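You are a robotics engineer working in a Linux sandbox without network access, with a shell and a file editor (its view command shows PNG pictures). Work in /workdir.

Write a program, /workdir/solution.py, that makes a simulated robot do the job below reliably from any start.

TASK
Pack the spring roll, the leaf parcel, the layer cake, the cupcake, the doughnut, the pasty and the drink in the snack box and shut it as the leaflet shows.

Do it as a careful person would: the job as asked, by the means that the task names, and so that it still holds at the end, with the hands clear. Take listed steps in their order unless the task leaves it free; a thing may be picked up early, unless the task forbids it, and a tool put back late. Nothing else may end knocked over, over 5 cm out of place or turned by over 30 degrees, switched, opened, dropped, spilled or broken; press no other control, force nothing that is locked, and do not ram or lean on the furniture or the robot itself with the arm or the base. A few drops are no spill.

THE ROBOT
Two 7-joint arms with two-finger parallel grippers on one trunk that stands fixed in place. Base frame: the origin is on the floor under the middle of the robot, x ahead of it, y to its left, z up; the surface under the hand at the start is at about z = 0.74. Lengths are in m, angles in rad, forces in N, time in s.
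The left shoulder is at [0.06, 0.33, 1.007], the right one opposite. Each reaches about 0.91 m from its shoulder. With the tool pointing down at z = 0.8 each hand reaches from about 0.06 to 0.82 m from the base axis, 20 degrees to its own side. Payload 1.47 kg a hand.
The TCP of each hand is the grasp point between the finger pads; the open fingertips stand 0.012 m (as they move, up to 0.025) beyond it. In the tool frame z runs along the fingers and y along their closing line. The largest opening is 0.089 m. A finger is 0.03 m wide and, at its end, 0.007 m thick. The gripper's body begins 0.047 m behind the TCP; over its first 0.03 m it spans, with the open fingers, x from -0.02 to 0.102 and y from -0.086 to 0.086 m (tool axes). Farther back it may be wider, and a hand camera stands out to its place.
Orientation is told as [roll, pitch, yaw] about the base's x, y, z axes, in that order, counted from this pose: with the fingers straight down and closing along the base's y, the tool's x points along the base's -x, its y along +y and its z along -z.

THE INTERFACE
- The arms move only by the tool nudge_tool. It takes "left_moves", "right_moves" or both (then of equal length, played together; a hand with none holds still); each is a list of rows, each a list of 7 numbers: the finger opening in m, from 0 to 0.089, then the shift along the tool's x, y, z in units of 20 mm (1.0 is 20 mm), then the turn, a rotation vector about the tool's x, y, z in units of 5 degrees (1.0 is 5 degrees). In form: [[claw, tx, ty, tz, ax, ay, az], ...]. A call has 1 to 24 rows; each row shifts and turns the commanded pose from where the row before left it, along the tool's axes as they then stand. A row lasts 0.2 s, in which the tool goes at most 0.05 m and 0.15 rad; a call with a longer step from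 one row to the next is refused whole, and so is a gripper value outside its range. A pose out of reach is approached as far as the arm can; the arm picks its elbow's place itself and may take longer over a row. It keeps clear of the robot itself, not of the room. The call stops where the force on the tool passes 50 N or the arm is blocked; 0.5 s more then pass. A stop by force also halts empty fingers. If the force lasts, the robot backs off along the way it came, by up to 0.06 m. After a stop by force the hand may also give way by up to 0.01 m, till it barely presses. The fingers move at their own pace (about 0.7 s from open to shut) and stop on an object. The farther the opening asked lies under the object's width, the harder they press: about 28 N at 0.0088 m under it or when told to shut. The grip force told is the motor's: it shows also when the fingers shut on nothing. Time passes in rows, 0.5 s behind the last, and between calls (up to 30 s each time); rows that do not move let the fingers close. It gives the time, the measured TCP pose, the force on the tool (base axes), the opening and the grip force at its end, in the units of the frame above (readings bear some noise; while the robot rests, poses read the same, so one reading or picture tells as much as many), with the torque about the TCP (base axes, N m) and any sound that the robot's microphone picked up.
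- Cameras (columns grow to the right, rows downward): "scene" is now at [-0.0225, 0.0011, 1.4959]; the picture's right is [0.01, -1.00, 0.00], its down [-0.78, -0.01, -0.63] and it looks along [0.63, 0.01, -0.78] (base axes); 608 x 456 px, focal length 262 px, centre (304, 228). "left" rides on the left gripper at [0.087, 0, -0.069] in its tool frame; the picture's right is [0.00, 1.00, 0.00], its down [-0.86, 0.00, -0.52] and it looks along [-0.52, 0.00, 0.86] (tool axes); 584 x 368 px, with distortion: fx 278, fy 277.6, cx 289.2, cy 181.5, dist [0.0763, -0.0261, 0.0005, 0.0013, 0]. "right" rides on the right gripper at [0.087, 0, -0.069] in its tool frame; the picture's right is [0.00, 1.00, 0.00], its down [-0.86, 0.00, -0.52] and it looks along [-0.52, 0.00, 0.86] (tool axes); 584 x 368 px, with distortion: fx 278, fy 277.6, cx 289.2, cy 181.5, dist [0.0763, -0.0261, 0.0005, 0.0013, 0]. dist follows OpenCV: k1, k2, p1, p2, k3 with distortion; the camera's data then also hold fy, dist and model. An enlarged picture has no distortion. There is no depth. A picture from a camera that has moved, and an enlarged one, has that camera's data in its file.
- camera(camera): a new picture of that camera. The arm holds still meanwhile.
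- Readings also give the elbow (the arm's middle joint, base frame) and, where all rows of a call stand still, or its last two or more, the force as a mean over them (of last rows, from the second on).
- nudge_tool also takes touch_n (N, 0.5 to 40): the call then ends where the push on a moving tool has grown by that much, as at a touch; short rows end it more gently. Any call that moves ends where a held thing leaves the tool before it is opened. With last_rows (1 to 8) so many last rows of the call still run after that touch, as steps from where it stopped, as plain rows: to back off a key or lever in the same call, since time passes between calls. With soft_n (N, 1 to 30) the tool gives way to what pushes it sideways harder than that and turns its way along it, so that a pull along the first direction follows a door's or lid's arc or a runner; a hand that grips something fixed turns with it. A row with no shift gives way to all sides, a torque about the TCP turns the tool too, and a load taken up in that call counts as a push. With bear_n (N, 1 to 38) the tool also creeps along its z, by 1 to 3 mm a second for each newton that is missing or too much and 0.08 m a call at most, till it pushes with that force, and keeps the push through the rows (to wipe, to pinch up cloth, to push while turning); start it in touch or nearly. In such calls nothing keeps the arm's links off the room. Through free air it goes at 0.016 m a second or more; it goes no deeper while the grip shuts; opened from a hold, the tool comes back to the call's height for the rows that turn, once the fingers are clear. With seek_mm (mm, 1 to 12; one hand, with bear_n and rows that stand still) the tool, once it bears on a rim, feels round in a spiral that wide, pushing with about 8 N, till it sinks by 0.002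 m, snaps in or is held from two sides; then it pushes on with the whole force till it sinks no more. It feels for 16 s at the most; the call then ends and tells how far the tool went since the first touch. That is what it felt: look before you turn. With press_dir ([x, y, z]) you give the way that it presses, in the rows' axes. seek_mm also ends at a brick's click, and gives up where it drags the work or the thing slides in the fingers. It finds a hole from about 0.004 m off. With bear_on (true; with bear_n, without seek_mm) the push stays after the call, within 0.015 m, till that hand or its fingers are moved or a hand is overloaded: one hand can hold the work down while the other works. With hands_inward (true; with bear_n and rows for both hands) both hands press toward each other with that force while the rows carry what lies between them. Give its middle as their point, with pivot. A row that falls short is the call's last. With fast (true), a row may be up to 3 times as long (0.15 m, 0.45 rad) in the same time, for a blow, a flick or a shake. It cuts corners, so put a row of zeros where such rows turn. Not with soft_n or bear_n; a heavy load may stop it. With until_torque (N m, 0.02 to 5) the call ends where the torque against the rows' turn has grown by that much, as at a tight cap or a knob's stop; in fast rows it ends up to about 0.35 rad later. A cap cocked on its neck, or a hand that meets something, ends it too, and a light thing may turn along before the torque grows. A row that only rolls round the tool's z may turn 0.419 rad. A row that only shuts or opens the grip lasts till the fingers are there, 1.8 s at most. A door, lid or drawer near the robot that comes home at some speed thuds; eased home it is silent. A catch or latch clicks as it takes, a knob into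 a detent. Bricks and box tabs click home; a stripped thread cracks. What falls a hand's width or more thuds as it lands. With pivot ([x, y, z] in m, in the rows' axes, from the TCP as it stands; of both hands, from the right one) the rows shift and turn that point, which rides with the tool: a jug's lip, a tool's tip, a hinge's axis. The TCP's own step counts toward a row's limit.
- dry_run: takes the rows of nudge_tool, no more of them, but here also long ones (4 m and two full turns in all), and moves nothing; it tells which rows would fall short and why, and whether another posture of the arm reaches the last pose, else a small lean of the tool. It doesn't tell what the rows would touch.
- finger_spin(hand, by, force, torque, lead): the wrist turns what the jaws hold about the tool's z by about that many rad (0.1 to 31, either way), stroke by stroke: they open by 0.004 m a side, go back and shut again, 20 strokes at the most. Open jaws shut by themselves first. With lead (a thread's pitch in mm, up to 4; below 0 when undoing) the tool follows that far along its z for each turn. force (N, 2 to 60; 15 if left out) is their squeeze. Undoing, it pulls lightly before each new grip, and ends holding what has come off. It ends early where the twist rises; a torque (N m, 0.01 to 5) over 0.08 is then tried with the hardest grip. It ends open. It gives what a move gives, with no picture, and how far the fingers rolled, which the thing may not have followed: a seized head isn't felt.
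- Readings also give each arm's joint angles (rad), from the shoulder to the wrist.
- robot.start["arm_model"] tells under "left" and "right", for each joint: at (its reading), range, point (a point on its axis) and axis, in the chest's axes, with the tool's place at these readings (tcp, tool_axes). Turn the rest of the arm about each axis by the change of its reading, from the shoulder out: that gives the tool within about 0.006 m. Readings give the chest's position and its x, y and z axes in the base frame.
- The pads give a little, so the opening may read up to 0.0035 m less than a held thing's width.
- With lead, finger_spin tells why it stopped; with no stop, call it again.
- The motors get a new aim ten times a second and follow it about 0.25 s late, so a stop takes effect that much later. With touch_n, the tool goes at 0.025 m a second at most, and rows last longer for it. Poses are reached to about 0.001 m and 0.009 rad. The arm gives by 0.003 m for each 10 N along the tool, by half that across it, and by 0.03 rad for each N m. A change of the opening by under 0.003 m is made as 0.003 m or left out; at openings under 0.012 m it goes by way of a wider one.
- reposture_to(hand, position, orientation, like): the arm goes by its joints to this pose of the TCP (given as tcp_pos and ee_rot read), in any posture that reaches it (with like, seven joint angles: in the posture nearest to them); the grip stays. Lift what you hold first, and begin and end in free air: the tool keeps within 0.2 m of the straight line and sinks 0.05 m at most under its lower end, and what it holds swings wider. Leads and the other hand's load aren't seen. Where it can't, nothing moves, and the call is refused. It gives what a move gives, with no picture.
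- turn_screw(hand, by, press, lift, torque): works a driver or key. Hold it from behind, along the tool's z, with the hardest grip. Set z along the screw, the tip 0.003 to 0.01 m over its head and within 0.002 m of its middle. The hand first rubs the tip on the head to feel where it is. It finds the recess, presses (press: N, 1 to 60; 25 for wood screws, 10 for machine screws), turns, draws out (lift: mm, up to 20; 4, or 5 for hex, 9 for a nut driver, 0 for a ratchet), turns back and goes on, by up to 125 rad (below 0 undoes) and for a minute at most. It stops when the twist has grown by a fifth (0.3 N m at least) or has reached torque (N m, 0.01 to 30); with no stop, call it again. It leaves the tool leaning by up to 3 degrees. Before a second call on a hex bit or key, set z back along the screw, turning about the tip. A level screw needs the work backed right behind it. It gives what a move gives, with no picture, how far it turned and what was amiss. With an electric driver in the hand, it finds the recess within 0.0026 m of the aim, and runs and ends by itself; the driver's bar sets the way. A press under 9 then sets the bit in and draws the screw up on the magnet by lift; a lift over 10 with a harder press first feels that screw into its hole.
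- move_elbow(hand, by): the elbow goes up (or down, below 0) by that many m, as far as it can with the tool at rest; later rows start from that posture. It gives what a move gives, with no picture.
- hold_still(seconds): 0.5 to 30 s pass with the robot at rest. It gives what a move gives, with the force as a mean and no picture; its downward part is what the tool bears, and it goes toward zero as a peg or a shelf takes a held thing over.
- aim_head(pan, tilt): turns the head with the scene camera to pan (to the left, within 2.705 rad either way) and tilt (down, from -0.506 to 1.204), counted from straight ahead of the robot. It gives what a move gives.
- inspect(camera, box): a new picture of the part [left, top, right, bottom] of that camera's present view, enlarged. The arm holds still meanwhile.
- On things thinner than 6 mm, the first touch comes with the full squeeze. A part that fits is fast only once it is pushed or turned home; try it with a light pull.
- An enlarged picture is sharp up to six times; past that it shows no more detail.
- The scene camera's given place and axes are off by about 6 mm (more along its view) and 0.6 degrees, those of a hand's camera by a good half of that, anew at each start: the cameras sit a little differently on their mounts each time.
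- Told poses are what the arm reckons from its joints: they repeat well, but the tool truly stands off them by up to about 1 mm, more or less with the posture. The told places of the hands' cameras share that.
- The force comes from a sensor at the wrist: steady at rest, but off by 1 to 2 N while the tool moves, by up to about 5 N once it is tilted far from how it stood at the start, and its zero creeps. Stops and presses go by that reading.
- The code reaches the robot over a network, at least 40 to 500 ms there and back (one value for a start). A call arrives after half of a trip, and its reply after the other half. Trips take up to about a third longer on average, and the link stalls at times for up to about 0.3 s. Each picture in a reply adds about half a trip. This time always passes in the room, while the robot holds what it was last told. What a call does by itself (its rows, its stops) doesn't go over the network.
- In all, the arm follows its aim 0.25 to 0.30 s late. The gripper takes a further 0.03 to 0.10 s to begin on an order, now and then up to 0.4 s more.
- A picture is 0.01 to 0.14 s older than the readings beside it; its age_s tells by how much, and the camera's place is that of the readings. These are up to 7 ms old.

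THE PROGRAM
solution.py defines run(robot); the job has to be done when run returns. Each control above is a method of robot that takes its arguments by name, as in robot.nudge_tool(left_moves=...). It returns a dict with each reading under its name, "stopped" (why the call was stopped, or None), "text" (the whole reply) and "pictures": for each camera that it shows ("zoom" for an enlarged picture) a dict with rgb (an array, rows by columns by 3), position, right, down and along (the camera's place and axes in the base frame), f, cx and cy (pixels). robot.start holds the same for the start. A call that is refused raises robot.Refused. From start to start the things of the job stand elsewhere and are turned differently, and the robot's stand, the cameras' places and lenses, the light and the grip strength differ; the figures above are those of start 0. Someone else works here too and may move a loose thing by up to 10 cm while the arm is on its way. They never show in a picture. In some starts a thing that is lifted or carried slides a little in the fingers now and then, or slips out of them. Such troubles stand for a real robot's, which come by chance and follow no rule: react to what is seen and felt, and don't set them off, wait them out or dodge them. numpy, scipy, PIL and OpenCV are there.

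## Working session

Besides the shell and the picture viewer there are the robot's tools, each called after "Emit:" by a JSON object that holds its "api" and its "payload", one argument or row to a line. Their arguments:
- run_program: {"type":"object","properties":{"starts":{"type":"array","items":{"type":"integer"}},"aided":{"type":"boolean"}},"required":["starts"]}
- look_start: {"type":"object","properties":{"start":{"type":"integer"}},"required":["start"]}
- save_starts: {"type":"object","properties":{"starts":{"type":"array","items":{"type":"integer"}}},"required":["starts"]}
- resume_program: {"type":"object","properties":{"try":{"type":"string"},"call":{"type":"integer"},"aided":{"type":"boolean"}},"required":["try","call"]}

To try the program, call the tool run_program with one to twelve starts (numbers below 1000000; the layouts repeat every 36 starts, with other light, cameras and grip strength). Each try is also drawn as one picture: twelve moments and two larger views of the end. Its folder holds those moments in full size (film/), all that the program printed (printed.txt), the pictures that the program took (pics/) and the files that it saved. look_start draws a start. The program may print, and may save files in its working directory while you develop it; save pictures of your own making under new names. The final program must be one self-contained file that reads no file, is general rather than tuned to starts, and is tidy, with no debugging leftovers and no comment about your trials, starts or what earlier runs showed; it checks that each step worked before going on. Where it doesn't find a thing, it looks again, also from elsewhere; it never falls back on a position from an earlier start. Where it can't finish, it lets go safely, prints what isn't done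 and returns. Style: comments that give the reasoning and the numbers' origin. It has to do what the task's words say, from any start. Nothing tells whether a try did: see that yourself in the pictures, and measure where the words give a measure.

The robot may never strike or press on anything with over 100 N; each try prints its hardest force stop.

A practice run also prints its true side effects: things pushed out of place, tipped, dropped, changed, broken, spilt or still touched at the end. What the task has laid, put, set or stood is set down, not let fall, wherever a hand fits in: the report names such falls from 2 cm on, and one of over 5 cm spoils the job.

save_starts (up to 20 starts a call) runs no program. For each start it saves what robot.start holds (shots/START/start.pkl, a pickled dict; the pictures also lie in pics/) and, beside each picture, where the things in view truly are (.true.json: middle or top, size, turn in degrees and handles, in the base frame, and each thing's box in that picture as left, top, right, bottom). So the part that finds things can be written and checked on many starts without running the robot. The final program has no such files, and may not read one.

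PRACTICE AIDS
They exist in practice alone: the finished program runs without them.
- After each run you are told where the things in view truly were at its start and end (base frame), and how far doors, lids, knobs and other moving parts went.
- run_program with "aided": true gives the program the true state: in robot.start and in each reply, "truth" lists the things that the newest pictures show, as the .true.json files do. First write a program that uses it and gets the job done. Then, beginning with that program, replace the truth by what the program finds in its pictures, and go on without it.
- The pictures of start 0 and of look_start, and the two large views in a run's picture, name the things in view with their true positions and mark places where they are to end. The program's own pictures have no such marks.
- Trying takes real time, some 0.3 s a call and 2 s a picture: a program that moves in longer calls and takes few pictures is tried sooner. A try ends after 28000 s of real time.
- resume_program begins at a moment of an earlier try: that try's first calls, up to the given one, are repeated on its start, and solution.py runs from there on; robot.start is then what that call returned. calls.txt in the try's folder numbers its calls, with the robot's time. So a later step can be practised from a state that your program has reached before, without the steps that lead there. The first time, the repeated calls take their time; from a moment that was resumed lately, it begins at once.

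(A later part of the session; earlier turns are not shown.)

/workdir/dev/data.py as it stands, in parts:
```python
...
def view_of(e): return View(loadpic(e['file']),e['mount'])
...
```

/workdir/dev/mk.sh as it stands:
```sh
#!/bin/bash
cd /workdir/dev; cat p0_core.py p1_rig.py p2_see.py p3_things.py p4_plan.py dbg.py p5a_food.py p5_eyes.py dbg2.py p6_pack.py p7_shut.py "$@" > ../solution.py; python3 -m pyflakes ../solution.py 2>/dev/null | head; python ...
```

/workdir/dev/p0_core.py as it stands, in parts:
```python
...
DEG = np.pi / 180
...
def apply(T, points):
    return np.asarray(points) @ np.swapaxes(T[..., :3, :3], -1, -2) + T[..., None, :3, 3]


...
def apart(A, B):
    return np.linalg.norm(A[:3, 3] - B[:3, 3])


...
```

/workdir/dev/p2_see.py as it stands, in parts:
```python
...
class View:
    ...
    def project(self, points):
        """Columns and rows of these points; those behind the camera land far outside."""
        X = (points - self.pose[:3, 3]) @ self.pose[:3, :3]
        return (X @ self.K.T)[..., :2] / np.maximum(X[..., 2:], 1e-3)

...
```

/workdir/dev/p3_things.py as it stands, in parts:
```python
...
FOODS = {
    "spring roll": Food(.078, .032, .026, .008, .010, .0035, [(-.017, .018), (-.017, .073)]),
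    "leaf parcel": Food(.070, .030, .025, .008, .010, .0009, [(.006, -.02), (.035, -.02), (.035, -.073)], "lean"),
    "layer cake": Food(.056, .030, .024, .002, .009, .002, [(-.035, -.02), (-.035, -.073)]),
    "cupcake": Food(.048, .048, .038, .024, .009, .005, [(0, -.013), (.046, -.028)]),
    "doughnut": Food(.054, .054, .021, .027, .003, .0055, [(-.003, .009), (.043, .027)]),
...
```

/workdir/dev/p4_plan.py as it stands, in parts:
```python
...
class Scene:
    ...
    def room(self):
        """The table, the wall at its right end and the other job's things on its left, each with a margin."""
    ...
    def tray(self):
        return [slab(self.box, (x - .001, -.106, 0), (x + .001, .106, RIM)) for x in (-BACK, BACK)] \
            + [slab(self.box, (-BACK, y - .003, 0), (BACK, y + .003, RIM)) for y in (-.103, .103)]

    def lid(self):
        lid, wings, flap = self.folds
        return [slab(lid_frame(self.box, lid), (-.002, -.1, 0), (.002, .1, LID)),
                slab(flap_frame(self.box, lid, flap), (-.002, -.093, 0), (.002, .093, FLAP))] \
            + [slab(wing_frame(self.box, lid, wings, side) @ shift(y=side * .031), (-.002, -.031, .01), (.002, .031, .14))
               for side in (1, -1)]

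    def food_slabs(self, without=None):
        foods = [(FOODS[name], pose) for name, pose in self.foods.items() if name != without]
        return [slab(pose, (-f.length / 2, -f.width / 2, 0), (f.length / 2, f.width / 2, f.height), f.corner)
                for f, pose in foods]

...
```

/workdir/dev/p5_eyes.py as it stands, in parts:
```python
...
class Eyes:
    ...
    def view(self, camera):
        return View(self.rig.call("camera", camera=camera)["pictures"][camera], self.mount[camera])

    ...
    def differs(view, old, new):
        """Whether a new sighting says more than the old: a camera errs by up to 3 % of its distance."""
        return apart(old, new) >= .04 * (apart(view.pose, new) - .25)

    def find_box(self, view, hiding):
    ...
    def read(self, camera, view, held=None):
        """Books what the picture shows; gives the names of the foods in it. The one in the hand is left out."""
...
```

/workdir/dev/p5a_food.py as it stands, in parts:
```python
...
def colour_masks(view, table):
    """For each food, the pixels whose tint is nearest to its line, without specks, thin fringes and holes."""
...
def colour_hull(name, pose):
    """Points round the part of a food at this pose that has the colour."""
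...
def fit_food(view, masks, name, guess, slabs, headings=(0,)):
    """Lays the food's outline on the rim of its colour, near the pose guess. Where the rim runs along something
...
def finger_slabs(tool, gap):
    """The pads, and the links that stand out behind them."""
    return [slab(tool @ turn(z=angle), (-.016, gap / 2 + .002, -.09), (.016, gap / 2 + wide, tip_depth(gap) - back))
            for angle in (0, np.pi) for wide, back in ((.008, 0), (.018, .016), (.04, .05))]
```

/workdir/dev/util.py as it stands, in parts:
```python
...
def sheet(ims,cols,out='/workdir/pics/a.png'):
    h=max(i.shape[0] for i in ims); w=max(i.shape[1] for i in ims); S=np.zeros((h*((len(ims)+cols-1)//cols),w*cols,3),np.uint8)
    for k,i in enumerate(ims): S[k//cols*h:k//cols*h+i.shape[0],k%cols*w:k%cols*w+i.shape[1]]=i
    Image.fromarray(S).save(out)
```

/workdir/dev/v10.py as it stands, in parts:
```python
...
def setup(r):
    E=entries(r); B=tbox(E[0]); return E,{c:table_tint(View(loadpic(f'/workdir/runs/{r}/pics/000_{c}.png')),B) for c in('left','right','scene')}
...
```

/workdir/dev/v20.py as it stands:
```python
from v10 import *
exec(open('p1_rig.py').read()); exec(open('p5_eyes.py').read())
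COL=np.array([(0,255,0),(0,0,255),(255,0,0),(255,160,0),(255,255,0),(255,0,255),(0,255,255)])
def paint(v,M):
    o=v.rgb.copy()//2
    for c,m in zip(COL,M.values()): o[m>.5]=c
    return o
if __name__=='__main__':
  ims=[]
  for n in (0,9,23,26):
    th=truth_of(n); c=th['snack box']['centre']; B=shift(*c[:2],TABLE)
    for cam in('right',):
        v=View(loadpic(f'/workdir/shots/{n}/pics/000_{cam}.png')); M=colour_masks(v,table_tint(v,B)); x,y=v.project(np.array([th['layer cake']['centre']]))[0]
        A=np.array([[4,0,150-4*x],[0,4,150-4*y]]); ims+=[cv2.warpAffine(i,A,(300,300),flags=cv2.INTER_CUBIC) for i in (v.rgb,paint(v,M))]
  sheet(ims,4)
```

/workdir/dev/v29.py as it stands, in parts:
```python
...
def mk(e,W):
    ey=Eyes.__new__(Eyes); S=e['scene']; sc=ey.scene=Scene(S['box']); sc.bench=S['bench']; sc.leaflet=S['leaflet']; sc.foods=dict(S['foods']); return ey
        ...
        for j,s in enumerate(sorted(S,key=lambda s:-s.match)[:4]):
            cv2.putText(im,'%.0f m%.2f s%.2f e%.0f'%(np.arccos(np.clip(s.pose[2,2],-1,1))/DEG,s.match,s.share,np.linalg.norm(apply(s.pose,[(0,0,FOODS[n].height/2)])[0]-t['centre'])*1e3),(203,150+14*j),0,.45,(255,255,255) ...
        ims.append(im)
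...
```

```bash
cd /workdir/dev; cat ../runs/058_start64/printed.txt | tail -20; cat > v31.py <<'E'
from v29 import *
E,W=setup(sys.argv[1]); ims=[]
for i,e in enumerate(E):
    if e['tag'].startswith('pick') and e['now']['t']>float(sys.argv[2]):
        n=' '.join(e['tag'].split()[2:-1]); c=e['camera']
        if n not in e['scene']['foods']: continue
        v=view_of(e); M=colour_masks(v,W[c]); sc=mk(e,W).scene; P=sc.foods[n]; t=e['truth'][n]
        sl=sc.room()[2:]+sc.tray()+sc.lid()+sc.food_slabs(n)+finger_slabs(e['aim'][c],e['gap'][c])
        s=fit_food(v,M,n,P,sl)
        ce=lambda T:((apply(T,[(0,0,FOODS[n].height/2)])[0]-t['centre'])*1e3).round()
        print(i,e['tag'],'t%d'%e['now']['t'],'booked tilt %.0f'%(np.arccos(P[2,2])/DEG),ce(P),'fit',ce(s.pose),'m%.2f s%.2f'%s[1:],'elev %.0f'%(np.arcsin((v.pose-P)[2,3]/apart(v.pose,P))/DEG),t['tilt'])
        o=paint(v,M); H=v.project(colour_hull(n,P)); cv2.polylines(o,[cv2.convexHull(np.int32(H))],True,(255,255,255))
        im=np.hstack([v.rgb[:,120:460],o[:,120:460]]); im=cv2.resize(im,None,fx=.58,fy=.58,interpolation=cv2.INTER_AREA)
        cv2.putText(im,'%d %s'%(i,e['tag'][5:]),(3,12),0,.45,(255,255,0)); ims.append(im)
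sheet(ims[-16:],4)
E
python3 v31.py 058_start64 0
```

```text
doughnut {'name': 'doughnut', 'centre': [0.4, -0.07, 0.766], 'size': [0.054, 0.054, 0.021], 'yaw': -30.0, 'tilt': 90, 'foot_top_z': [0.729, 0.804]} booked [ 0.394 -0.077  0.767]
 found t267 tilt 90/90 err [1. 1. 1.]
 grip left 2.5 0.5
   sag 0.006 over -0.003
 found t305 tilt 0/0 err [ 2.  2. -1.]
   moved at stage 1 True 0.012
   moved at stage 2 True 0.026
   moved at stage 1 True 0.013
Traceback (most recent call last):
  File "solution.py", line 1797, in run
    try: two=name[-1]=='2'; name=name.rstrip('2'); topple(P,name,rests(name)[1],'left'); two and flip(P,name); right(P,name)
                                                   ~~~~~~^^^^^^^^^^^^^^^^^^^^^^^^^^^^^^
  File "solution.py", line 1777, in topple
    pl=[s@turn(z=y*DEG)@rest@turn(z=np.pi/2-g.yaw) for y in range(0,360,30)]
                                            ^^^^^
AttributeError: 'NoneType' object has no attribute 'yaw'
5 pick topple cupcake 0 t36 booked tilt 0 [-1.  4.  0.] fit [-2.  1.  0.] m0.89 s1.00 elev 36 0
6 pick topple cupcake 1 t40 booked tilt 0 [-2.  1.  0.] fit [-4. -2.  0.] m0.87 s0.98 elev 30 0
7 pick topple cupcake 2 t43 booked tilt 0 [-4. -2.  0.] fit [2. 5. 0.] m0.91 s0.99 elev 22 0
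8 pick topple cupcake 2 t46 booked tilt 0 [2. 5. 0.] fit [-2.  1.  0.] m0.89 s0.99 elev 35 0
9 pick topple cupcake 0 t48 booked tilt 0 [-2.  1.  0.] fit [-2.  2.  0.] m0.89 s0.99 elev 36 0
10 pick topple cupcake 1 t51 booked tilt 0 [-2.  2.  0.] fit [-3. -1.  0.] m0.88 s0.98 elev 29 0
11 pick topple cupcake 2 t54 booked tilt 0 [-3. -1.  0.] fit [1. 4. 0.] m0.91 s0.98 elev 22 0
31 pick right cupcake 0 t168 booked tilt 75 [ 0.  2. -0.] fit [ 0.  3. -0.] m0.90 s1.00 elev 79 76
32 pick right cupcake 1 t171 booked tilt 75 [ 0.  3. -0.] fit [ 0.  3. -0.] m0.90 s0.99 elev 84 76
33 pick right cupcake 2 t174 booked tilt 75 [ 0.  3. -0.] fit [-1.  3. -0.] m0.87 s0.98 elev 87 76
37 pick topple doughnut 0 t205 booked tilt 0 [ 1.  2. -1.] fit [ 0. -2. -1.] m0.95 s0.97 elev 33 0
38 pick topple doughnut 1 t208 booked tilt 0 [ 0. -2. -1.] fit [-0. -2. -1.] m0.95 s0.98 elev 27 0
39 pick topple doughnut 2 t211 booked tilt 0 [-0. -2. -1.] fit [-4. -9. -1.] m0.90 s1.00 elev 19 0
40 pick topple doughnut 2 t214 booked tilt 0 [-4. -9. -1.] fit [-0. -3. -1.] m0.95 s0.98 elev 32 0
41 pick topple doughnut 0 t218 booked tilt 0 [-0. -3. -1.] fit [ 0. -1. -1.] m0.96 s0.97 elev 34 0
42 pick topple doughnut 1 t221 booked tilt 0 [ 0. -1. -1.] fit [-1. -3. -1.] m0.95 s1.00 elev 27 0
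43 pick topple doughnut 2 t224 booked tilt 0 [-1. -3. -1.] fit [-4. -8. -1.] m0.91 s1.00 elev 18 0
51 pick right doughnut 0 t274 booked tilt 90 [1. 1. 1.] fit [1. 2. 1.] m0.90 s0.44 elev 67 90
52 pick right doughnut 1 t277 booked tilt 90 [1. 1. 1.] fit [0. 2. 1.] m0.92 s0.68 elev 74 90
53 pick right doughnut 2 t280 booked tilt 90 [0. 2. 1.] fit [0. 1. 1.] m0.72 s1.00 elev 82 90
57 pick topple doughnut 0 t310 booked tilt 0 [ 2.  2. -1.] fit [-8. -4. -1.] m0.85 s1.00 elev 24 0
58 pick topple doughnut 1 t313 booked tilt 0 [-7. -4. -1.] fit [-17. -12.  -1.] m0.78 s1.00 elev 17 0
59 pick topple doughnut 1 t316 booked tilt 0 [-17. -12.  -1.] fit [-5. -3. -1.] m0.90 s1.00 elev 23 0
60 pick topple doughnut 0 t319 booked tilt 0 [-5. -3. -1.] fit [-8. -5. -1.] m0.83 s1.00 elev 24 0
61 pick topple doughnut 1 t322 booked tilt 0 [-8. -5. -1.] fit [-18. -11.  -1.] m0.79 s1.00 elev 17 0
62 pick topple doughnut 2 t325 booked tilt 0 [-16. -10.  -1.] fit [ 6.  4. -1.] m0.98 s1.00 elev 9 0
63 pick topple doughnut 2 t329 booked tilt 0 [ 6.  4. -1.] fit [-5. -3. -1.] m0.90 s1.00 elev 26 0
64 pick topple doughnut 0 t332 booked tilt 0 [-6. -3. -1.] fit [-6. -3. -1.] m0.87 s1.00 elev 24 0
65 pick topple doughnut 1 t334 booked tilt 0 [-6. -3. -1.] fit [-19. -11.  -1.] m0.78 s1.00 elev 17 0
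66 pick topple doughnut 1 t337 booked tilt 0 [-17. -11.  -1.] fit [-7. -4. -1.] m0.88 s1.00 elev 23 0
```

```bash
cd /workdir/dev; python3 - <<'E'
s=open('p5_eyes.py').read()
old='''        """Whether a new sighting says more than the old: a camera errs by up to 3 % of its distance."""
        return apart(old, new) >= .04 * (apart(view.pose, new) - .25)
'''
new='''        """Whether a new sighting says more than the old. A camera errs by up to 3 % of its distance, and by 2 cm
        where it looks down by less than 30 degrees."""
        distance, height = apart(view.pose, new), (view.pose - new)[2, 3]
        return apart(old, new) >= max(.04 * (distance - .25), .025 * (height < distance / 2))
'''
assert old in s
open('p5_eyes.py','w').write(s.replace(old,new))
E
./mk.sh
```

```text
(no output)
```

Emit:
{"api": "run_program", "payload": {
  "starts": [60,72,73,74,75,76,77,78],
  "aided": true
}}

```text
start 60: the program ran to its end; ended at 555 s after 332 calls; force stops 0; side effects: none; picture: runs/059_start60/film.png
truly, at the start (base frame, m): spring roll middle [0.559, -0.326, 0.753], turned 12.0 degrees; snack box inside top [0.609, -0.14, 0.742], turned -90.0 degrees; leaf parcel middle [0.739, -0.055, 0.752], turned 169.0 degrees; layer cake middle [0.496, -0.472, 0.752], turned 177.0 degrees; cupcake middle [0.445, -0.111, 0.759], turned -7.0 degrees; doughnut middle [0.576, 0.095, 0.751], turned -103.0 degrees; drink middle [0.709, 0.062, 0.76], turned 123.0 degrees; snack box middle [0.605, -0.14, 0.741], turned -90.0 degrees; snack box right lid wing middle [0.679, -0.264, 0.886], turned to 0.0 degrees (shut 90.0, open 0.0); snack box right wall top middle [0.605, -0.244, 0.811], turned to 90.0 degrees (shut 90.0, open 0.0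); snack box tuck flap middle [0.679, -0.14, 0.988], turned to 0.0 degrees (shut 90.0, open 0.0); snack box left lid wing middle [0.679, -0.015, 0.886], turned to 0.0 degrees (shut 90.0, open 0.0); snack box left wall top middle [0.605, -0.036, 0.811], turned to 90.0 degrees (shut 90.0, open 0.0); snack box left front ear middle [0.565, -0.036, 0.774], turned to 89.6 degrees (shut 90.0, open 0.0); snack box right outer wall middle [0.605, -0.246, 0.776], turned to 89.6 degrees (shut 90.0, open 0.0); snack box right inner wall middle [0.605, -0.241, 0.776], turned to 90.0 degrees (shut 90.0, open 0.0)
truly, at the end (base frame, m): spring roll middle [0.593, -0.062, 0.755], turned -178.0 degrees; snack box inside top [0.614, -0.137, 0.742], turned -90.0 degrees; doughnut middle [0.652, -0.109, 0.753], turned -147.0 degrees; pasty middle [0.585, -0.117, 0.752], turned 180.0 degrees; snack box middle [0.61, -0.137, 0.741], turned -90.0 degrees; short teal divider middle [0.535, 0.355, 0.768], turned -90.0 degrees; snack box right front ear middle [0.57, -0.241, 0.775], turned to 89.6 degrees (shut 90.0, open 0.0); long white divider middle [0.575, 0.355, 0.768], turned -90.0 degrees; snack box right wall top middle [0.61, -0.241, 0.811], turned to 90.7 degrees (shut 90.0, open 0.0); snack box tuck flap middle [0.538, -0.137, 0.778], turned to 90.3 degrees (shut 90.0, open 0.0); snack box front wall middle [0.536, -0.137, 0.776], turned to 89.2 degrees (shut 90.0, open 0.0); divider rack middle [0.575, 0.355, 0.75], turned -90.0 degrees; snack box right lid wing middle [0.608, -0.235, 0.783], turned to 88.5 degrees (shut 90.0, open 0.0); snack box right outer wall middle [0.61, -0.243, 0.776], turned to 89.6 degrees (shut 90.0, open 0.0); long white divider middle [0.615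, 0.355, 0.768], turned -90.0 degrees; snack box lid middle [0.61, -0.137, 0.81], turned to 89.3 degrees (shut 90.0, open 0.0)
truly, parts that move: snack box right lid wing turns from 90 (shut) to 0 (open) degrees: 0 at the start, -0.3 to 94 on the way, 88.5 at the end; snack box right wall top turns from 90 (shut) to 0 (open) degrees: 90 at the start, 90 to 90.8 on the way, 90.7 at the end; snack box tuck flap turns from 90 (shut) to 0 (open) degrees: 0 at the start, 0 to 126 on the way, 90.3 at the end; snack box left lid wing turns from 90 (shut) to 0 (open) degrees: 0 at the start, -0.1 to 94.7 on the way, 89 at the end; snack box left wall top turns from 90 (shut) to 0 (open) degrees: 90 at the start, 89.7 to 90 on the way, 89.9 at the end; snack box left front ear turns from 90 (shut) to 0 (open) degrees: 89.6 at the start, 89.6 to 89.6 on the way, 89.6 at the end; snack box right outer wall turns from 90 (shut) to 0 (open) degrees: 89.6 at the start, 89.6 to 89.7 on the way, 89.6 at the end; snack box right inner wall turns from 90 (shut) to 0 (open) degrees: 90 at the start, 89.4 to 90.1 on the way, 89.4 at the end
leaflet [ 0.191 -0.387] 0.4 0.43
survey t24 box [1. 2.] spri 2 leaf 5 laye 2 cupc 4 doug 1 past 2 drin 3
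sprin r 1.3 0.0 ok s p t76
leaf parcel room [-0.2  0. ] ['cupcake']
cupca r 0.7 0.0 okleaf parcel room [-0.2  0. ] []
leaf  r 1.0 0.2 ok s p p t211
layer r 0.9 0.0 ok s p t263
cupca l 0.7 0.0 ok s p t315
dough l 0.9 0.0 ok s p t371
pasty r 0.9 0.0 ok s t413
drink l 0.5 0.0 ok s t452
shut 0.87 0.85 0.77 0.59
All seven are in the box, and it is shut.

start 72: the program ran to its end; ended at 712 s after 421 calls; force stops 0; side effects: snack roll broken; picture: runs/059_start72/film.png
truly, at the start (base frame, m): snack box inside top [0.559, 0.01, 0.742], turned -90.0 degrees; leaf parcel middle [0.616, -0.289, 0.752], turned 133.0 degrees; layer cake middle [0.405, 0.012, 0.752], turned -6.0 degrees; cupcake middle [0.68, 0.166, 0.759], turned 106.0 degrees; doughnut middle [0.412, 0.246, 0.751], turned 123.0 degrees; pasty middle [0.771, 0.176, 0.75], turned -172.0 degrees; drink middle [0.583, 0.369, 0.76], turned -113.0 degrees; snack box middle [0.555, 0.01, 0.741], turned -90.0 degrees; snack box right lid wing middle [0.629, -0.115, 0.886], turned to 0.0 degrees (shut 90.0, open 0.0); snack box right wall top middle [0.555, -0.094, 0.811], turned to 90.0 degrees (shut 90.0, open 0.0); snack box tuck flap middle [0.629, 0.01, 0.988], turned to 0.0 degrees (shut 90.0, open 0.0); snack box right front ear middle [0.515, -0.094, 0.774], turned to 89.6 degrees (shut 90.0, open 0.0); snack box right outer wall middle [0.555, -0.096, 0.776], turned to 89.6 degrees (shut 90.0, open 0.0); snack box right inner wall middle [0.555, -0.091, 0.776], turned to 90.0 degrees (shut 90.0, open 0.0); snack box lid middle [0.629, 0.01, 0.883], turned to 0.0 degrees (shut 90.0, open 0.0); snack box left lid wing middle [0.629, 0.135, 0.886], turned to 0.0 degrees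 (shut 90.0, open 0.0)
truly, at the end (base frame, m): spring roll middle [0.541, 0.08, 0.755], turned 1.0 degrees; snack box inside top [0.563, 0.009, 0.742], turned -91.0 degrees; doughnut middle [0.602, 0.035, 0.753], turned 123.0 degrees; pasty middle [0.534, 0.025, 0.752], turned 179.0 degrees; snack box middle [0.559, 0.009, 0.741], turned -91.0 degrees; short teal divider middle [0.485, 0.505, 0.768], turned -90.0 degrees; long white divider middle [0.525, 0.505, 0.768], turned -90.0 degrees; snack box left wall top middle [0.56, 0.113, 0.811], turned to 89.9 degrees (shut 90.0, open 0.0); snack box right wall top middle [0.558, -0.094, 0.811], turned to 90.5 degrees (shut 90.0, open 0.0); divider rack middle [0.525, 0.505, 0.75], turned -90.0 degrees; long white divider middle [0.565, 0.505, 0.768], turned -90.0 degrees; snack box left lid wing middle [0.558, 0.107, 0.783], turned to 88.9 degrees (shut 90.0, open 0.0); snack box left outer wall middle [0.56, 0.115, 0.776], turned to 89.6 degrees (shut 90.0, open 0.0); snack box left inner wall middle [0.56, 0.11, 0.776], turned to 89.7 degrees (shut 90.0, open 0.0); snack box front wall middle [0.485, 0.01, 0.776], turned to 89.2 degrees (shut 90.0, open 0.0); snack box tuck flap middle [0.487, 0.01, 0.777], turned to 89.9 degrees (shut 90.0, open 0.0)
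truly, parts that move: snack box right lid wing turns from 90 (shut) to 0 (open) degrees: 0 at the start, 0 to 94.3 on the way, 88.5 at the end; snack box right wall top turns from 90 (shut) to 0 (open) degrees: 90 at the start, 90 to 90.6 on the way, 90.5 at the end; snack box tuck flap turns from 90 (shut) to 0 (open) degrees: 0 at the start, 0 to 128 on the way, 89.9 at the end; snack box right front ear turns from 90 (shut) to 0 (open) degrees: 89.6 at the start, 89.6 to 89.7 on the way, 89.6 at the end; snack box right outer wall turns from 90 (shut) to 0 (open) degrees: 89.6 at the start, 89.6 to 89.9 on the way, 89.7 at the end; snack box right inner wall turns from 90 (shut) to 0 (open) degrees: 90 at the start, 89.6 to 90.2 on the way, 89.6 at the end; snack box lid turns from 90 (shut) to 0 (open) degrees: 0 at the start, -0.1 to 89.8 on the way, 89.8 at the end; snack box left lid wing turns from 90 (shut) to 0 (open) degrees: 0 at the start, -0.5 to 94.2 on the way, 88.9 at the end
leaflet [ 0.157 -0.378] 4.5 0.37
survey t30 box [ 2. -2.] spri 3 leaf 2 laye 2 cupc 1 doug 4 past 1 drin 2
spring roll room [-0.08  0.08] ['layer cake']
layer l 0.8 0.0 ok   moved at stage 1 True 0.065
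spring roll room [-0.08  0.08] []
sprin r 1.2 0.4 ok   !! t=112 heard: thu
   lost on the way
sprin l 0.8 0.0 ok   gap 27.6 w 27.5 1.3 1.1
 s TILT 180 p TILT 180 t183
leaf  r 0.7 0.0 ok s p p t249
layer cake room [-0.04  0.08] []
layer r 0.8 0.0 ok s p 5,4/-14 true+[-3. -5.] t317
cupca l 2.6 0.6 aside
cupca l 0.8 0.0 ok s p t428
dough l 0.9 0.0 ok s p t480
pasty room [-0.12  0.08] []
pasty l 1.1 0.2 ok   moved at stage 2 False 0.0
pasty l 1.1 0.2 ok   gap 29.7 w 29.9 20.6 0.4
 s 3,-5/3 t568
drink l 0.7 0.0 ok room 2 s 13,-5/0 t608
shut 0.85 0.87 0.79 0.74
All seven are in the box, and it is shut.

start 73: the program ran to its end; ended at 669 s after 401 calls; force stops 0; side effects: none; picture: runs/059_start73/film.png
truly, at the start (base frame, m): spring roll middle [0.433, -0.181, 0.753], turned 71.0 degrees; snack box inside top [0.559, -0.04, 0.742], turned -90.0 degrees; layer cake middle [0.61, -0.259, 0.752], turned -161.0 degrees; cupcake middle [0.638, 0.123, 0.759], turned 105.0 degrees; pasty middle [0.411, -0.002, 0.75], turned -65.0 degrees; drink middle [0.482, 0.2, 0.76], turned 30.0 degrees; snack box middle [0.555, -0.04, 0.741], turned -90.0 degrees; snack box left lid wing middle [0.628, 0.085, 0.886], turned to 0.0 degrees (shut 90.0, open 0.0); snack box tuck flap middle [0.629, -0.04, 0.988], turned to 0.0 degrees (shut 90.0, open 0.0); snack box left wall top middle [0.555, 0.064, 0.811], turned to 90.0 degrees (shut 90.0, open 0.0); snack box right lid wing middle [0.629, -0.164, 0.886], turned to 0.0 degrees (shut 90.0, open 0.0); snack box left front ear middle [0.515, 0.064, 0.774], turned to 89.6 degrees (shut 90.0, open 0.0); snack box right wall top middle [0.555, -0.144, 0.811], turned to 90.0 degrees (shut 90.0, open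 0.0); snack box left outer wall middle [0.555, 0.066, 0.776], turned to 89.6 degrees (shut 90.0, open 0.0); snack box left inner wall middle [0.555, 0.061, 0.776], turned to 90.0 degrees (shut 90.0, open 0.0); snack box lid middle [0.629, -0.04, 0.883], turned to 0.0 degrees (shut 90.0, open 0.0)
truly, at the end (base frame, m): spring roll middle [0.537, 0.033, 0.755], turned -179.0 degrees; snack box inside top [0.558, -0.039, 0.742], turned -90.0 degrees; doughnut middle [0.597, -0.014, 0.753], turned -35.0 degrees; pasty middle [0.527, -0.024, 0.752], turned 0.0 degrees; snack box middle [0.554, -0.039, 0.741], turned -90.0 degrees; short teal divider middle [0.485, 0.455, 0.768], turned -90.0 degrees; long white divider middle [0.525, 0.455, 0.768], turned -90.0 degrees; snack box right front ear middle [0.515, -0.143, 0.775], turned to 89.6 degrees (shut 90.0, open 0.0); snack box right wall top middle [0.555, -0.143, 0.811], turned to 90.6 degrees (shut 90.0, open 0.0); divider rack middle [0.525, 0.455, 0.75], turned -90.0 degrees; long white divider middle [0.565, 0.455, 0.768], turned -90.0 degrees; snack box right lid wing middle [0.553, -0.137, 0.783], turned to 88.5 degrees (shut 90.0, open 0.0); snack box right outer wall middle [0.555, -0.145, 0.776], turned to 89.6 degrees (shut 90.0, open 0.0); snack box left wall top middle [0.554, 0.065, 0.811], turned to 89.8 degrees (shut 90.0, open 0.0); snack box tuck flap middle [0.482, -0.04, 0.777], turned to 90.0 degrees (shut 90.0, open 0.0); snack box front wall middle [0.48, -0.04, 0.776], turned to 89.2 degrees (shut 90.0, open 0.0)
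truly, parts that move: snack box left lid wing turns from 90 (shut) to 0 (open) degrees: 0 at the start, -0.1 to 94.3 on the way, 89 at the end; snack box tuck flap turns from 90 (shut) to 0 (open) degrees: 0 at the start, 0 to 126.6 on the way, 90 at the end; snack box left wall top turns from 90 (shut) to 0 (open) degrees: 90 at the start, 89.7 to 90 on the way, 89.8 at the end; snack box right lid wing turns from 90 (shut) to 0 (open) degrees: 0 at the start, 0 to 94.3 on the way, 88.5 at the end; snack box left front ear turns from 90 (shut) to 0 (open) degrees: 89.6 at the start, 89.6 to 89.6 on the way, 89.6 at the end; snack box right wall top turns from 90 (shut) to 0 (open) degrees: 90 at the start, 90 to 90.7 on the way, 90.6 at the end; snack box left outer wall turns from 90 (shut) to 0 (open) degrees: 89.6 at the start, 89.6 to 89.6 on the way, 89.6 at the end; snack box left inner wall turns from 90 (shut) to 0 (open) degrees: 90 at the start, 89.7 to 90 on the way, 89.7 at the end
leaflet [ 0.209 -0.378] -0.7 0.29
survey t27 box [-2.  0.] spri 3 leaf 8 laye 1 cupc 4 doug 4 past 4 drin 1
sprin r 0.8 0.0 ok s p t79
leaf parcel room [-0.08  0.08] ['pasty']
pasty r 1.7 0.2 okleaf parcel room [-0.08  0.08] []
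leaf  r 0.9 0.0 ok s p p t216
layer r 0.8 0.0 ok s p t273
cupca l 2.3 0.4 aside
cupca l 0.8 0.0 ok s p t365
doughnut room [-0.16  0.08] []
dough l 1.2 0.2 ok s p t445
pasty r 1.0 0.0 ok s 0,-7/-3 t486
drink l 2.7 0.8 aside
 room 2drink l 0.4 0.0 ok room 2 s -10,-7/0 t567
shut 0.73 0.85 0.76 0.59
All seven are in the box, and it is shut.

start 74: the program ran to its end; ended at 636 s after 343 calls; force stops 0; side effects: none; picture: runs/059_start74/film.png
truly, at the start (base frame, m): spring roll middle [0.519, -0.293, 0.753], turned -30.0 degrees; snack box inside top [0.559, -0.09, 0.742], turned -90.0 degrees; leaf parcel middle [0.426, -0.07, 0.752], turned -166.0 degrees; layer cake middle [0.631, -0.401, 0.752], turned -159.0 degrees; cupcake middle [0.339, -0.131, 0.759], turned -97.0 degrees; doughnut middle [0.717, 0.032, 0.751], turned -19.0 degrees; pasty middle [0.7, -0.186, 0.75], turned -94.0 degrees; drink middle [0.481, 0.101, 0.76], turned 152.0 degrees; snack box middle [0.555, -0.09, 0.741], turned -90.0 degrees; snack box left lid wing middle [0.628, 0.035, 0.886], turned to 0.0 degrees (shut 90.0, open 0.0); snack box left wall top middle [0.555, 0.014, 0.811], turned to 90.0 degrees (shut 90.0, open 0.0); snack box right lid wing middle [0.629, -0.214, 0.886], turned to 0.0 degrees (shut 90.0, open 0.0); snack box tuck flap middle [0.629, -0.09, 0.988], turned to 0.0 degrees (shut 90.0, open 0.0); snack box left front ear middle [0.515, 0.014, 0.774], turned to 89.6 degrees (shut 90.0, open 0.0); snack box right wall top middle [0.555, -0.194, 0.811], turned to 90.0 degrees (shut 90.0, open 0.0); snack box left outer wall middle [0.555, 0.016, 0.776], turned to 89.6 degrees (shut 90.0, open 0.0)
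truly, at the end (base frame, m): spring roll middle [0.539, -0.014, 0.755], turned 0.0 degrees; doughnut middle [0.595, -0.061, 0.753], turned 75.0 degrees; pasty middle [0.53, -0.069, 0.752], turned 0.0 degrees; snack box middle [0.556, -0.088, 0.741], turned -90.0 degrees; short teal divider middle [0.485, 0.405, 0.768], turned -90.0 degrees; long white divider middle [0.525, 0.405, 0.768], turned -90.0 degrees; snack box right front ear middle [0.515, -0.191, 0.775], turned to 89.6 degrees (shut 90.0, open 0.0); snack box right wall top middle [0.556, -0.191, 0.811], turned to 90.6 degrees (shut 90.0, open 0.0); divider rack middle [0.525, 0.405, 0.75], turned -90.0 degrees; long white divider middle [0.565, 0.405, 0.768], turned -90.0 degrees; snack box right lid wing middle [0.553, -0.186, 0.782], turned to 88.5 degrees (shut 90.0, open 0.0); snack box right outer wall middle [0.556, -0.194, 0.776], turned to 89.6 degrees (shut 90.0, open 0.0); snack box front wall middle [0.482, -0.088, 0.776], turned to 89.2 degrees (shut 90.0, open 0.0); snack box tuck flap middle [0.484, -0.088, 0.776], turned to 89.4 degrees (shut 90.0, open 0.0); snack box lid middle [0.555, -0.088, 0.809], turned to 90.2 degrees (shut 90.0, open 0.0); clear gift box lid middle [0.685, 0.405, 0.771], turned -90.0 degrees
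truly, parts that move: snack box left lid wing turns from 90 (shut) to 0 (open) degrees: 0 at the start, 0 to 95 on the way, 89 at the end; snack box left wall top turns from 90 (shut) to 0 (open) degrees: 90 at the start, 89.7 to 90 on the way, 89.9 at the end; snack box right lid wing turns from 90 (shut) to 0 (open) degrees: 0 at the start, 0 to 93.9 on the way, 88.5 at the end; snack box tuck flap turns from 90 (shut) to 0 (open) degrees: 0 at the start, 0 to 127.1 on the way, 89.4 at the end; snack box left front ear turns from 90 (shut) to 0 (open) degrees: 89.6 at the start, 89.6 to 89.6 on the way, 89.6 at the end; snack box right wall top turns from 90 (shut) to 0 (open) degrees: 90 at the start, 89.9 to 90.7 on the way, 90.6 at the end; snack box left outer wall turns from 90 (shut) to 0 (open) degrees: 89.6 at the start, 89.6 to 89.6 on the way, 89.6 at the end; snack box right front ear turns from 90 (shut) to 0 (open) degrees: 89.6 at the start, 89.6 to 89.7 on the way, 89.6 at the end
leaflet [ 0.209 -0.345] -1.2 0.44
survey t31 box [-0.  0.] spri 2 leaf 1 laye 1 cupc 10 doug 2 past 2 drin 1
sprin r 0.7 0.0 ok s p t94
leaf  r 0.7 0.0 ok s p p t166
layer r 0.8 0.0 ok s p t226
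cupca r 0.7 0.0 ok s p t281
doughnut room [-0.04  0.  ] []
dough l 1.3 0.2 ok s p t368
pasty r 2.7 0.6 aside
   gap 30.6 w 31.7 18.8 2.2
pasty r 1.0 0.0 ok s t459
drink l 0.5 0.0 ok s 4,0/0 t502
  drag leaf parcel [-4.  0.] 0.0016 2.1
shut 0.86 0.87 0.78 0.75
All seven are in the box, and it is shut.

start 75: the program ran to its end; ended at 556 s after 318 calls; force stops 0; side effects: none; picture: runs/059_start75/film.png
truly, at the start (base frame, m): spring roll middle [0.439, -0.244, 0.753], turned 163.0 degrees; snack box inside top [0.559, 0.01, 0.742], turned -90.0 degrees; leaf parcel middle [0.667, -0.141, 0.752], turned 176.0 degrees; cupcake middle [0.365, 0.112, 0.759], turned -37.0 degrees; doughnut middle [0.529, 0.208, 0.751], turned -18.0 degrees; pasty middle [0.44, 0.301, 0.75], turned 110.0 degrees; drink middle [0.615, 0.259, 0.76], turned 166.0 degrees; snack box middle [0.555, 0.01, 0.741], turned -90.0 degrees; snack box right lid wing middle [0.629, -0.115, 0.886], turned to 0.0 degrees (shut 90.0, open 0.0); snack box right wall top middle [0.555, -0.094, 0.811], turned to 90.0 degrees (shut 90.0, open 0.0); snack box tuck flap middle [0.629, 0.01, 0.988], turned to 0.0 degrees (shut 90.0, open 0.0); snack box right front ear middle [0.515, -0.094, 0.774], turned to 89.6 degrees (shut 90.0, open 0.0); snack box right outer wall middle [0.555, -0.096, 0.776], turned to 89.6 degrees (shut 90.0, open 0.0); snack box right inner wall middle [0.555, -0.091, 0.776], turned to 90.0 degrees (shut 90.0, open 0.0); snack box lid middle [0.629, 0.01, 0.883], turned to 0.0 degrees (shut 90.0, open 0.0); snack box front wall middle [0.481, 0.01, 0.776], turned to 90.0 degrees (shut 90.0, open 0.0)
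truly, at the end (base frame, m): spring roll middle [0.545, 0.085, 0.755], turned -178.0 degrees; snack box inside top [0.567, 0.01, 0.742], turned -90.0 degrees; doughnut middle [0.605, 0.039, 0.753], turned -28.0 degrees; pasty middle [0.538, 0.03, 0.752], turned 1.0 degrees; snack box middle [0.563, 0.01, 0.741], turned -90.0 degrees; short teal divider middle [0.485, 0.505, 0.768], turned -90.0 degrees; long white divider middle [0.525, 0.505, 0.768], turned -90.0 degrees; snack box left wall top middle [0.562, 0.114, 0.811], turned to 90.2 degrees (shut 90.0, open 0.0); divider rack middle [0.525, 0.505, 0.75], turned -90.0 degrees; snack box right wall top middle [0.564, -0.093, 0.811], turned to 90.5 degrees (shut 90.0, open 0.0); long white divider middle [0.565, 0.505, 0.768], turned -90.0 degrees; snack box left lid wing middle [0.56, 0.109, 0.783], turned to 88.5 degrees (shut 90.0, open 0.0); snack box left outer wall middle [0.562, 0.116, 0.776], turned to 89.6 degrees (shut 90.0, open 0.0); snack box left inner wall middle [0.562, 0.112, 0.776], turned to 89.9 degrees (shut 90.0, open 0.0); snack box front wall middle [0.489, 0.01, 0.776], turned to 89.2 degrees (shut 90.0, open 0.0); snack box tuck flap middle [0.491, 0.01, 0.777], turned to 89.9 degrees (shut 90.0, open 0.0)
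truly, parts that move: snack box right lid wing turns from 90 (shut) to 0 (open) degrees: 0 at the start, -0.1 to 93.9 on the way, 88.7 at the end; snack box right wall top turns from 90 (shut) to 0 (open) degrees: 90 at the start, 90 to 90.8 on the way, 90.5 at the end; snack box tuck flap turns from 90 (shut) to 0 (open) degrees: 0 at the start, 0 to 125.7 on the way, 89.9 at the end; snack box right front ear turns from 90 (shut) to 0 (open) degrees: 89.6 at the start, 89.6 to 89.7 on the way, 89.6 at the end; snack box right outer wall turns from 90 (shut) to 0 (open) degrees: 89.6 at the start, 89.6 to 90 on the way, 89.7 at the end; snack box right inner wall turns from 90 (shut) to 0 (open) degrees: 90 at the start, 89.4 to 90 on the way, 89.4 at the end; snack box lid turns from 90 (shut) to 0 (open) degrees: 0 at the start, -0.5 to 89.8 on the way, 89.8 at the end; snack box front wall turns from 90 (shut) to 0 (open) degrees: 90 at the start, 89.2 to 90 on the way, 89.2 at the end
leaflet [ 0.189 -0.364] -2.1 0.3
survey t30 box [ 2. -0.] spri 1 leaf 1 laye 2 cupc 3 doug 2 past 3 drin 3
sprin r 0.8 0.0 ok s p t82
leaf parcel room [-0.04  0.04] []
leaf  r 0.8 0.0 ok s p p t177
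layer cake room [-0.04 -0.08] []
layer l 0.8 0.0 ok s p t255
cupca l 0.7 0.0 ok s p t307
dough l 0.9 0.0 ok s p t365
pasty l 0.9 0.0 ok s t406
drink l 0.4 0.0 ok room 2   sag 0.006 over -0.0
 s 14,0/0 t453
shut 0.85 0.86 0.79 0.62
All seven are in the box, and it is shut.

start 76: the program ran to its end; ended at 785 s after 370 calls; force stops 0; side effects: none; picture: runs/059_start76/film.png
truly, at the start (base frame, m): spring roll middle [0.43, -0.067, 0.753], turned -108.0 degrees; snack box inside top [0.609, 0.01, 0.742], turned -90.0 degrees; leaf parcel middle [0.732, -0.265, 0.752], turned -3.0 degrees; cupcake middle [0.906, 0.236, 0.759], turned -101.0 degrees; doughnut middle [0.527, 0.256, 0.751], turned 50.0 degrees; pasty middle [0.41, 0.194, 0.75], turned 115.0 degrees; drink middle [0.788, 0.177, 0.76], turned 14.0 degrees; snack box middle [0.605, 0.01, 0.741], turned -90.0 degrees; snack box tuck flap middle [0.679, 0.01, 0.988], turned to 0.0 degrees (shut 90.0, open 0.0); snack box left lid wing middle [0.679, 0.135, 0.886], turned to 0.0 degrees (shut 90.0, open 0.0); snack box right wall top middle [0.605, -0.094, 0.811], turned to 90.0 degrees (shut 90.0, open 0.0); snack box right lid wing middle [0.679, -0.115, 0.886], turned to 0.0 degrees (shut 90.0, open 0.0); snack box right front ear middle [0.565, -0.094, 0.774], turned to 89.6 degrees (shut 90.0, open 0.0); snack box front wall middle [0.531, 0.01, 0.776], turned to 90.0 degrees (shut 90.0, open 0.0); snack box right outer wall middle [0.605, -0.096, 0.776], turned to 89.6 degrees (shut 90.0, open 0.0); snack box right inner wall middle [0.605, -0.091, 0.776], turned to 90.0 degrees (shut 90.0, open 0.0)
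truly, at the end (base frame, m): spring roll middle [0.595, 0.083, 0.755], turned 0.0 degrees; doughnut middle [0.652, 0.038, 0.753], turned -35.0 degrees; pasty middle [0.582, 0.028, 0.752], turned 1.0 degrees; snack box middle [0.61, 0.011, 0.741], turned -90.0 degrees; short teal divider middle [0.535, 0.505, 0.768], turned -90.0 degrees; long white divider middle [0.575, 0.505, 0.768], turned -90.0 degrees; snack box left wall top middle [0.61, 0.114, 0.811], turned to 89.9 degrees (shut 90.0, open 0.0); divider rack middle [0.575, 0.505, 0.75], turned -90.0 degrees; snack box right wall top middle [0.61, -0.093, 0.811], turned to 90.2 degrees (shut 90.0, open 0.0); snack box left lid wing middle [0.607, 0.109, 0.783], turned to 89.0 degrees (shut 90.0, open 0.0); long white divider middle [0.615, 0.505, 0.768], turned -90.0 degrees; snack box left outer wall middle [0.61, 0.117, 0.776], turned to 89.6 degrees (shut 90.0, open 0.0); snack box left inner wall middle [0.61, 0.112, 0.776], turned to 89.7 degrees (shut 90.0, open 0.0); snack box tuck flap middle [0.538, 0.01, 0.777], turned to 90.2 degrees (shut 90.0, open 0.0); snack box front wall middle [0.536, 0.01, 0.776], turned to 89.2 degrees (shut 90.0, open 0.0)
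truly, parts that move: snack box tuck flap turns from 90 (shut) to 0 (open) degrees: 0 at the start, 0 to 126.6 on the way, 90.2 at the end; snack box left lid wing turns from 90 (shut) to 0 (open) degrees: 0 at the start, -0.2 to 94.8 on the way, 89 at the end; snack box right wall top turns from 90 (shut) to 0 (open) degrees: 90 at the start, 90 to 90.4 on the way, 90.2 at the end; snack box right lid wing turns from 90 (shut) to 0 (open) degrees: 0 at the start, 0 to 94 on the way, 88.6 at the end; snack box right front ear turns from 90 (shut) to 0 (open) degrees: 89.6 at the start, 89.6 to 89.7 on the way, 89.6 at the end; snack box front wall turns from 90 (shut) to 0 (open) degrees: 90 at the start, 89.2 to 90 on the way, 89.2 at the end; snack box right outer wall turns from 90 (shut) to 0 (open) degrees: 89.6 at the start, 89.6 to 90 on the way, 89.6 at the end; snack box right inner wall turns from 90 (shut) to 0 (open) degrees: 90 at the start, 89.7 to 90.2 on the way, 89.8 at the end
leaflet [ 0.196 -0.361] 0.5 0.31
survey t37 box [ 0. -1.] spri 0 leaf 1 laye 2 cupc 1 doug 2 past 7 drin 1
sprin r 0.8 0.0 ok s p t104
leaf  r 0.7 0.0 ok s p p t192
layer cake room [-0.12  0.04] []
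layer r 2.5 0.4 aside
layer r 0.8 0.0 ok s p 3,1/-5 t333
cupca l 2.9 0.8 aside
cupca l 0.7 0.0 ok s 2,4/0 p t460
dough l 1.1 0.0 ok s p t531
pasty l 1.0 0.0 ok   moved at stage 2 False 0.0
pasty l 1.0 0.0 ok s 0,-5/-1 t598
drink l 0.8 0.2 ok room 2 s 14,-2/0 t661
shut 0.80 0.87 0.77 0.66
All seven are in the box, and it is shut.

start 77: the program ran to its end; ended at 723 s after 370 calls; force stops 0; side effects: snack cake was dropped, not set down; cupcake was let fall 9 cm into its place; picture: runs/059_start77/film.png
truly, at the start (base frame, m): spring roll middle [0.308, -0.084, 0.753], turned -122.0 degrees; snack box inside top [0.559, 0.01, 0.742], turned -90.0 degrees; leaf parcel middle [0.649, -0.147, 0.752], turned 27.0 degrees; layer cake middle [0.53, -0.191, 0.752], turned -103.0 degrees; cupcake middle [0.561, 0.359, 0.759], turned 19.0 degrees; doughnut middle [0.437, 0.213, 0.751], turned 57.0 degrees; drink middle [0.807, 0.261, 0.76], turned 5.0 degrees; snack box middle [0.555, 0.01, 0.741], turned -90.0 degrees; snack box tuck flap middle [0.629, 0.01, 0.988], turned to 0.0 degrees (shut 90.0, open 0.0); snack box right lid wing middle [0.629, -0.115, 0.886], turned to 0.0 degrees (shut 90.0, open 0.0); snack box right wall top middle [0.555, -0.094, 0.811], turned to 90.0 degrees (shut 90.0, open 0.0); snack box lid middle [0.629, 0.01, 0.883], turned to 0.0 degrees (shut 90.0, open 0.0); snack box right front ear middle [0.515, -0.094, 0.774], turned to 89.6 degrees (shut 90.0, open 0.0); snack box right inner wall middle [0.555, -0.091, 0.776], turned to 90.0 degrees (shut 90.0, open 0.0); snack box right outer wall middle [0.555, -0.096, 0.776], turned to 89.6 degrees (shut 90.0, open 0.0); snack box left lid wing middle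 [0.629, 0.135, 0.886], turned to 0.0 degrees (shut 90.0, open 0.0)
truly, at the end (base frame, m): spring roll middle [0.543, 0.084, 0.755], turned 0.0 degrees; snack box inside top [0.564, 0.01, 0.742], turned -91.0 degrees; doughnut middle [0.602, 0.036, 0.753], turned -20.0 degrees; pasty middle [0.534, 0.029, 0.752], turned 179.0 degrees; snack box middle [0.56, 0.01, 0.741], turned -91.0 degrees; short teal divider middle [0.485, 0.505, 0.768], turned -90.0 degrees; long white divider middle [0.525, 0.505, 0.768], turned -90.0 degrees; snack box left wall top middle [0.561, 0.114, 0.811], turned to 89.9 degrees (shut 90.0, open 0.0); snack box right wall top middle [0.559, -0.094, 0.811], turned to 90.7 degrees (shut 90.0, open 0.0); divider rack middle [0.525, 0.505, 0.75], turned -90.0 degrees; long white divider middle [0.565, 0.505, 0.768], turned -90.0 degrees; snack box left lid wing middle [0.558, 0.108, 0.783], turned to 89.0 degrees (shut 90.0, open 0.0); snack box left outer wall middle [0.561, 0.116, 0.776], turned to 89.6 degrees (shut 90.0, open 0.0); snack box left inner wall middle [0.561, 0.111, 0.776], turned to 89.7 degrees (shut 90.0, open 0.0); snack box tuck flap middle [0.488, 0.011, 0.778], turned to 90.3 degrees (shut 90.0, open 0.0); snack box front wall middle [0.486, 0.011, 0.776], turned to 89.2 degrees (shut 90.0, open 0.0)
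truly, parts that move: snack box tuck flap turns from 90 (shut) to 0 (open) degrees: 0 at the start, 0 to 124.7 on the way, 90.3 at the end; snack box right lid wing turns from 90 (shut) to 0 (open) degrees: 0 at the start, -0.1 to 94.5 on the way, 88.6 at the end; snack box right wall top turns from 90 (shut) to 0 (open) degrees: 90 at the start, 90 to 90.9 on the way, 90.7 at the end; snack box lid turns from 90 (shut) to 0 (open) degrees: 0 at the start, -0.5 to 89.4 on the way, 89.4 at the end; snack box right front ear turns from 90 (shut) to 0 (open) degrees: 89.6 at the start, 89.6 to 89.7 on the way, 89.6 at the end; snack box right inner wall turns from 90 (shut) to 0 (open) degrees: 90 at the start, 89.4 to 90.1 on the way, 89.4 at the end; snack box right outer wall turns from 90 (shut) to 0 (open) degrees: 89.6 at the start, 89.6 to 89.9 on the way, 89.7 at the end; snack box left lid wing turns from 90 (shut) to 0 (open) degrees: 0 at the start, 0 to 94.6 on the way, 89 at the end
leaflet [ 0.156 -0.376] -0.9 0.38
survey t17 box [ 0. -0.] spri 13 leaf 1 laye 1 cupc 4 doug 2 past 2 drin 6
sprin r 0.8 0.0 ok s p t81
leaf parcel room [-0.08  0.04] []
leaf  r 0.8 0.0 ok s p p t189
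layer r 0.9 0.0 ok   gap 28.0 w 28.1 5.9 1.0
 s p 2,0/-6 t258
cupca l 0.7 0.0 ok   lost on the way
   confirm {'cupcake'}
 s -4,-13/0 p t330
dough l 1.0 0.0 ok   moved at stage 2 False 0.0
dough l 1.0 0.0 ok s p t404
pasty room [-0.16  0.  ] []
pasty l 2.9 0.6 aside
   moved at stage 2 False 0.0
pasty l 3.0 0.6 aside
pasty l 0.9 0.0 ok s t560
drink l 0.6 0.2 ok s t609
shut 0.86 0.88 0.79 0.68
All seven are in the box, and it is shut.

start 78: the program ran to its end; ended at 551 s after 331 calls; force stops 0; side effects: none; picture: runs/059_start78/film.png
truly, at the start (base frame, m): spring roll middle [0.509, -0.152, 0.753], turned -135.0 degrees; snack box inside top [0.559, 0.01, 0.742], turned -90.0 degrees; leaf parcel middle [0.725, -0.123, 0.752], turned 3.0 degrees; layer cake middle [0.61, -0.267, 0.752], turned 2.0 degrees; cupcake middle [0.558, 0.192, 0.759], turned -110.0 degrees; doughnut middle [0.392, 0.039, 0.751], turned -113.0 degrees; pasty middle [0.391, 0.156, 0.75], turned 132.0 degrees; snack box middle [0.555, 0.01, 0.741], turned -90.0 degrees; snack box tuck flap middle [0.629, 0.01, 0.988], turned to 0.0 degrees (shut 90.0, open 0.0); snack box right lid wing middle [0.629, -0.114, 0.886], turned to 0.0 degrees (shut 90.0, open 0.0); snack box left lid wing middle [0.628, 0.135, 0.886], turned to 0.0 degrees (shut 90.0, open 0.0); snack box right wall top middle [0.555, -0.094, 0.811], turned to 90.0 degrees (shut 90.0, open 0.0); snack box left wall top middle [0.555, 0.114, 0.811], turned to 90.0 degrees (shut 90.0, open 0.0); snack box lid middle [0.629, 0.01, 0.883], turned to 0.0 degrees (shut 90.0, open 0.0); snack box right outer wall middle [0.555, -0.096, 0.776], turned to 89.6 degrees (shut 90.0, open 0.0); snack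 box right inner wall middle [0.555, -0.091, 0.776], turned to 90.0 degrees (shut 90.0, open 0.0)
truly, at the end (base frame, m): spring roll middle [0.542, 0.086, 0.755], turned -180.0 degrees; snack box inside top [0.564, 0.012, 0.742], turned -90.0 degrees; doughnut middle [0.603, 0.039, 0.753], turned -79.0 degrees; pasty middle [0.535, 0.031, 0.752], turned 0.0 degrees; snack box middle [0.56, 0.012, 0.741], turned -90.0 degrees; short teal divider middle [0.485, 0.505, 0.768], turned -90.0 degrees; long white divider middle [0.525, 0.505, 0.768], turned -90.0 degrees; snack box left wall top middle [0.56, 0.116, 0.811], turned to 89.9 degrees (shut 90.0, open 0.0); divider rack middle [0.525, 0.505, 0.75], turned -90.0 degrees; snack box right wall top middle [0.559, -0.092, 0.811], turned to 90.5 degrees (shut 90.0, open 0.0); snack box left lid wing middle [0.558, 0.11, 0.782], turned to 89.0 degrees (shut 90.0, open 0.0); long white divider middle [0.565, 0.505, 0.768], turned -90.0 degrees; snack box left outer wall middle [0.56, 0.118, 0.776], turned to 89.6 degrees (shut 90.0, open 0.0); snack box left inner wall middle [0.56, 0.113, 0.776], turned to 89.8 degrees (shut 90.0, open 0.0); snack box front wall middle [0.486, 0.012, 0.776], turned to 89.2 degrees (shut 90.0, open 0.0); snack box tuck flap middle [0.488, 0.012, 0.776], turned to 89.5 degrees (shut 90.0, open 0.0)
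truly, parts that move: snack box tuck flap turns from 90 (shut) to 0 (open) degrees: 0 at the start, 0 to 127 on the way, 89.5 at the end; snack box right lid wing turns from 90 (shut) to 0 (open) degrees: 0 at the start, 0 to 94.2 on the way, 88.6 at the end; snack box left lid wing turns from 90 (shut) to 0 (open) degrees: 0 at the start, -0.3 to 94.8 on the way, 89 at the end; snack box right wall top turns from 90 (shut) to 0 (open) degrees: 90 at the start, 90 to 90.7 on the way, 90.5 at the end; snack box left wall top turns from 90 (shut) to 0 (open) degrees: 90 at the start, 89.7 to 90 on the way, 89.9 at the end; snack box lid turns from 90 (shut) to 0 (open) degrees: 0 at the start, -0.4 to 90.1 on the way, 90.1 at the end; snack box right outer wall turns from 90 (shut) to 0 (open) degrees: 89.6 at the start, 89.6 to 89.8 on the way, 89.7 at the end; snack box right inner wall turns from 90 (shut) to 0 (open) degrees: 90 at the start, 89.5 to 90.1 on the way, 89.5 at the end
leaflet [ 0.208 -0.381] 0.5 0.33
survey t27 box [1. 2.] spri 2 leaf 2 laye 2 cupc 2 doug 2 past 2 drin 2
sprin r 1.2 0.2 ok s p t88
leaf parcel room [-0.04  0.04] []
leaf  r 0.7 0.0 ok s p p t178
layer r 0.8 0.0 ok s p t233
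cupcake room [0. 0.] []
cupca l 0.7 0.0 ok s p t305
dough l 0.9 0.0 ok s p t354
pasty l 1.0 0.0 ok s 5,-3/-1 true+[-4.  1.] t392
drink l 2.5 0.8 aside
 room 2drink l 0.5 0.0 ok room 2 s -10,-3/0 t469
shut 0.89 0.87 0.77 0.74
All seven are in the box, and it is shut.
```

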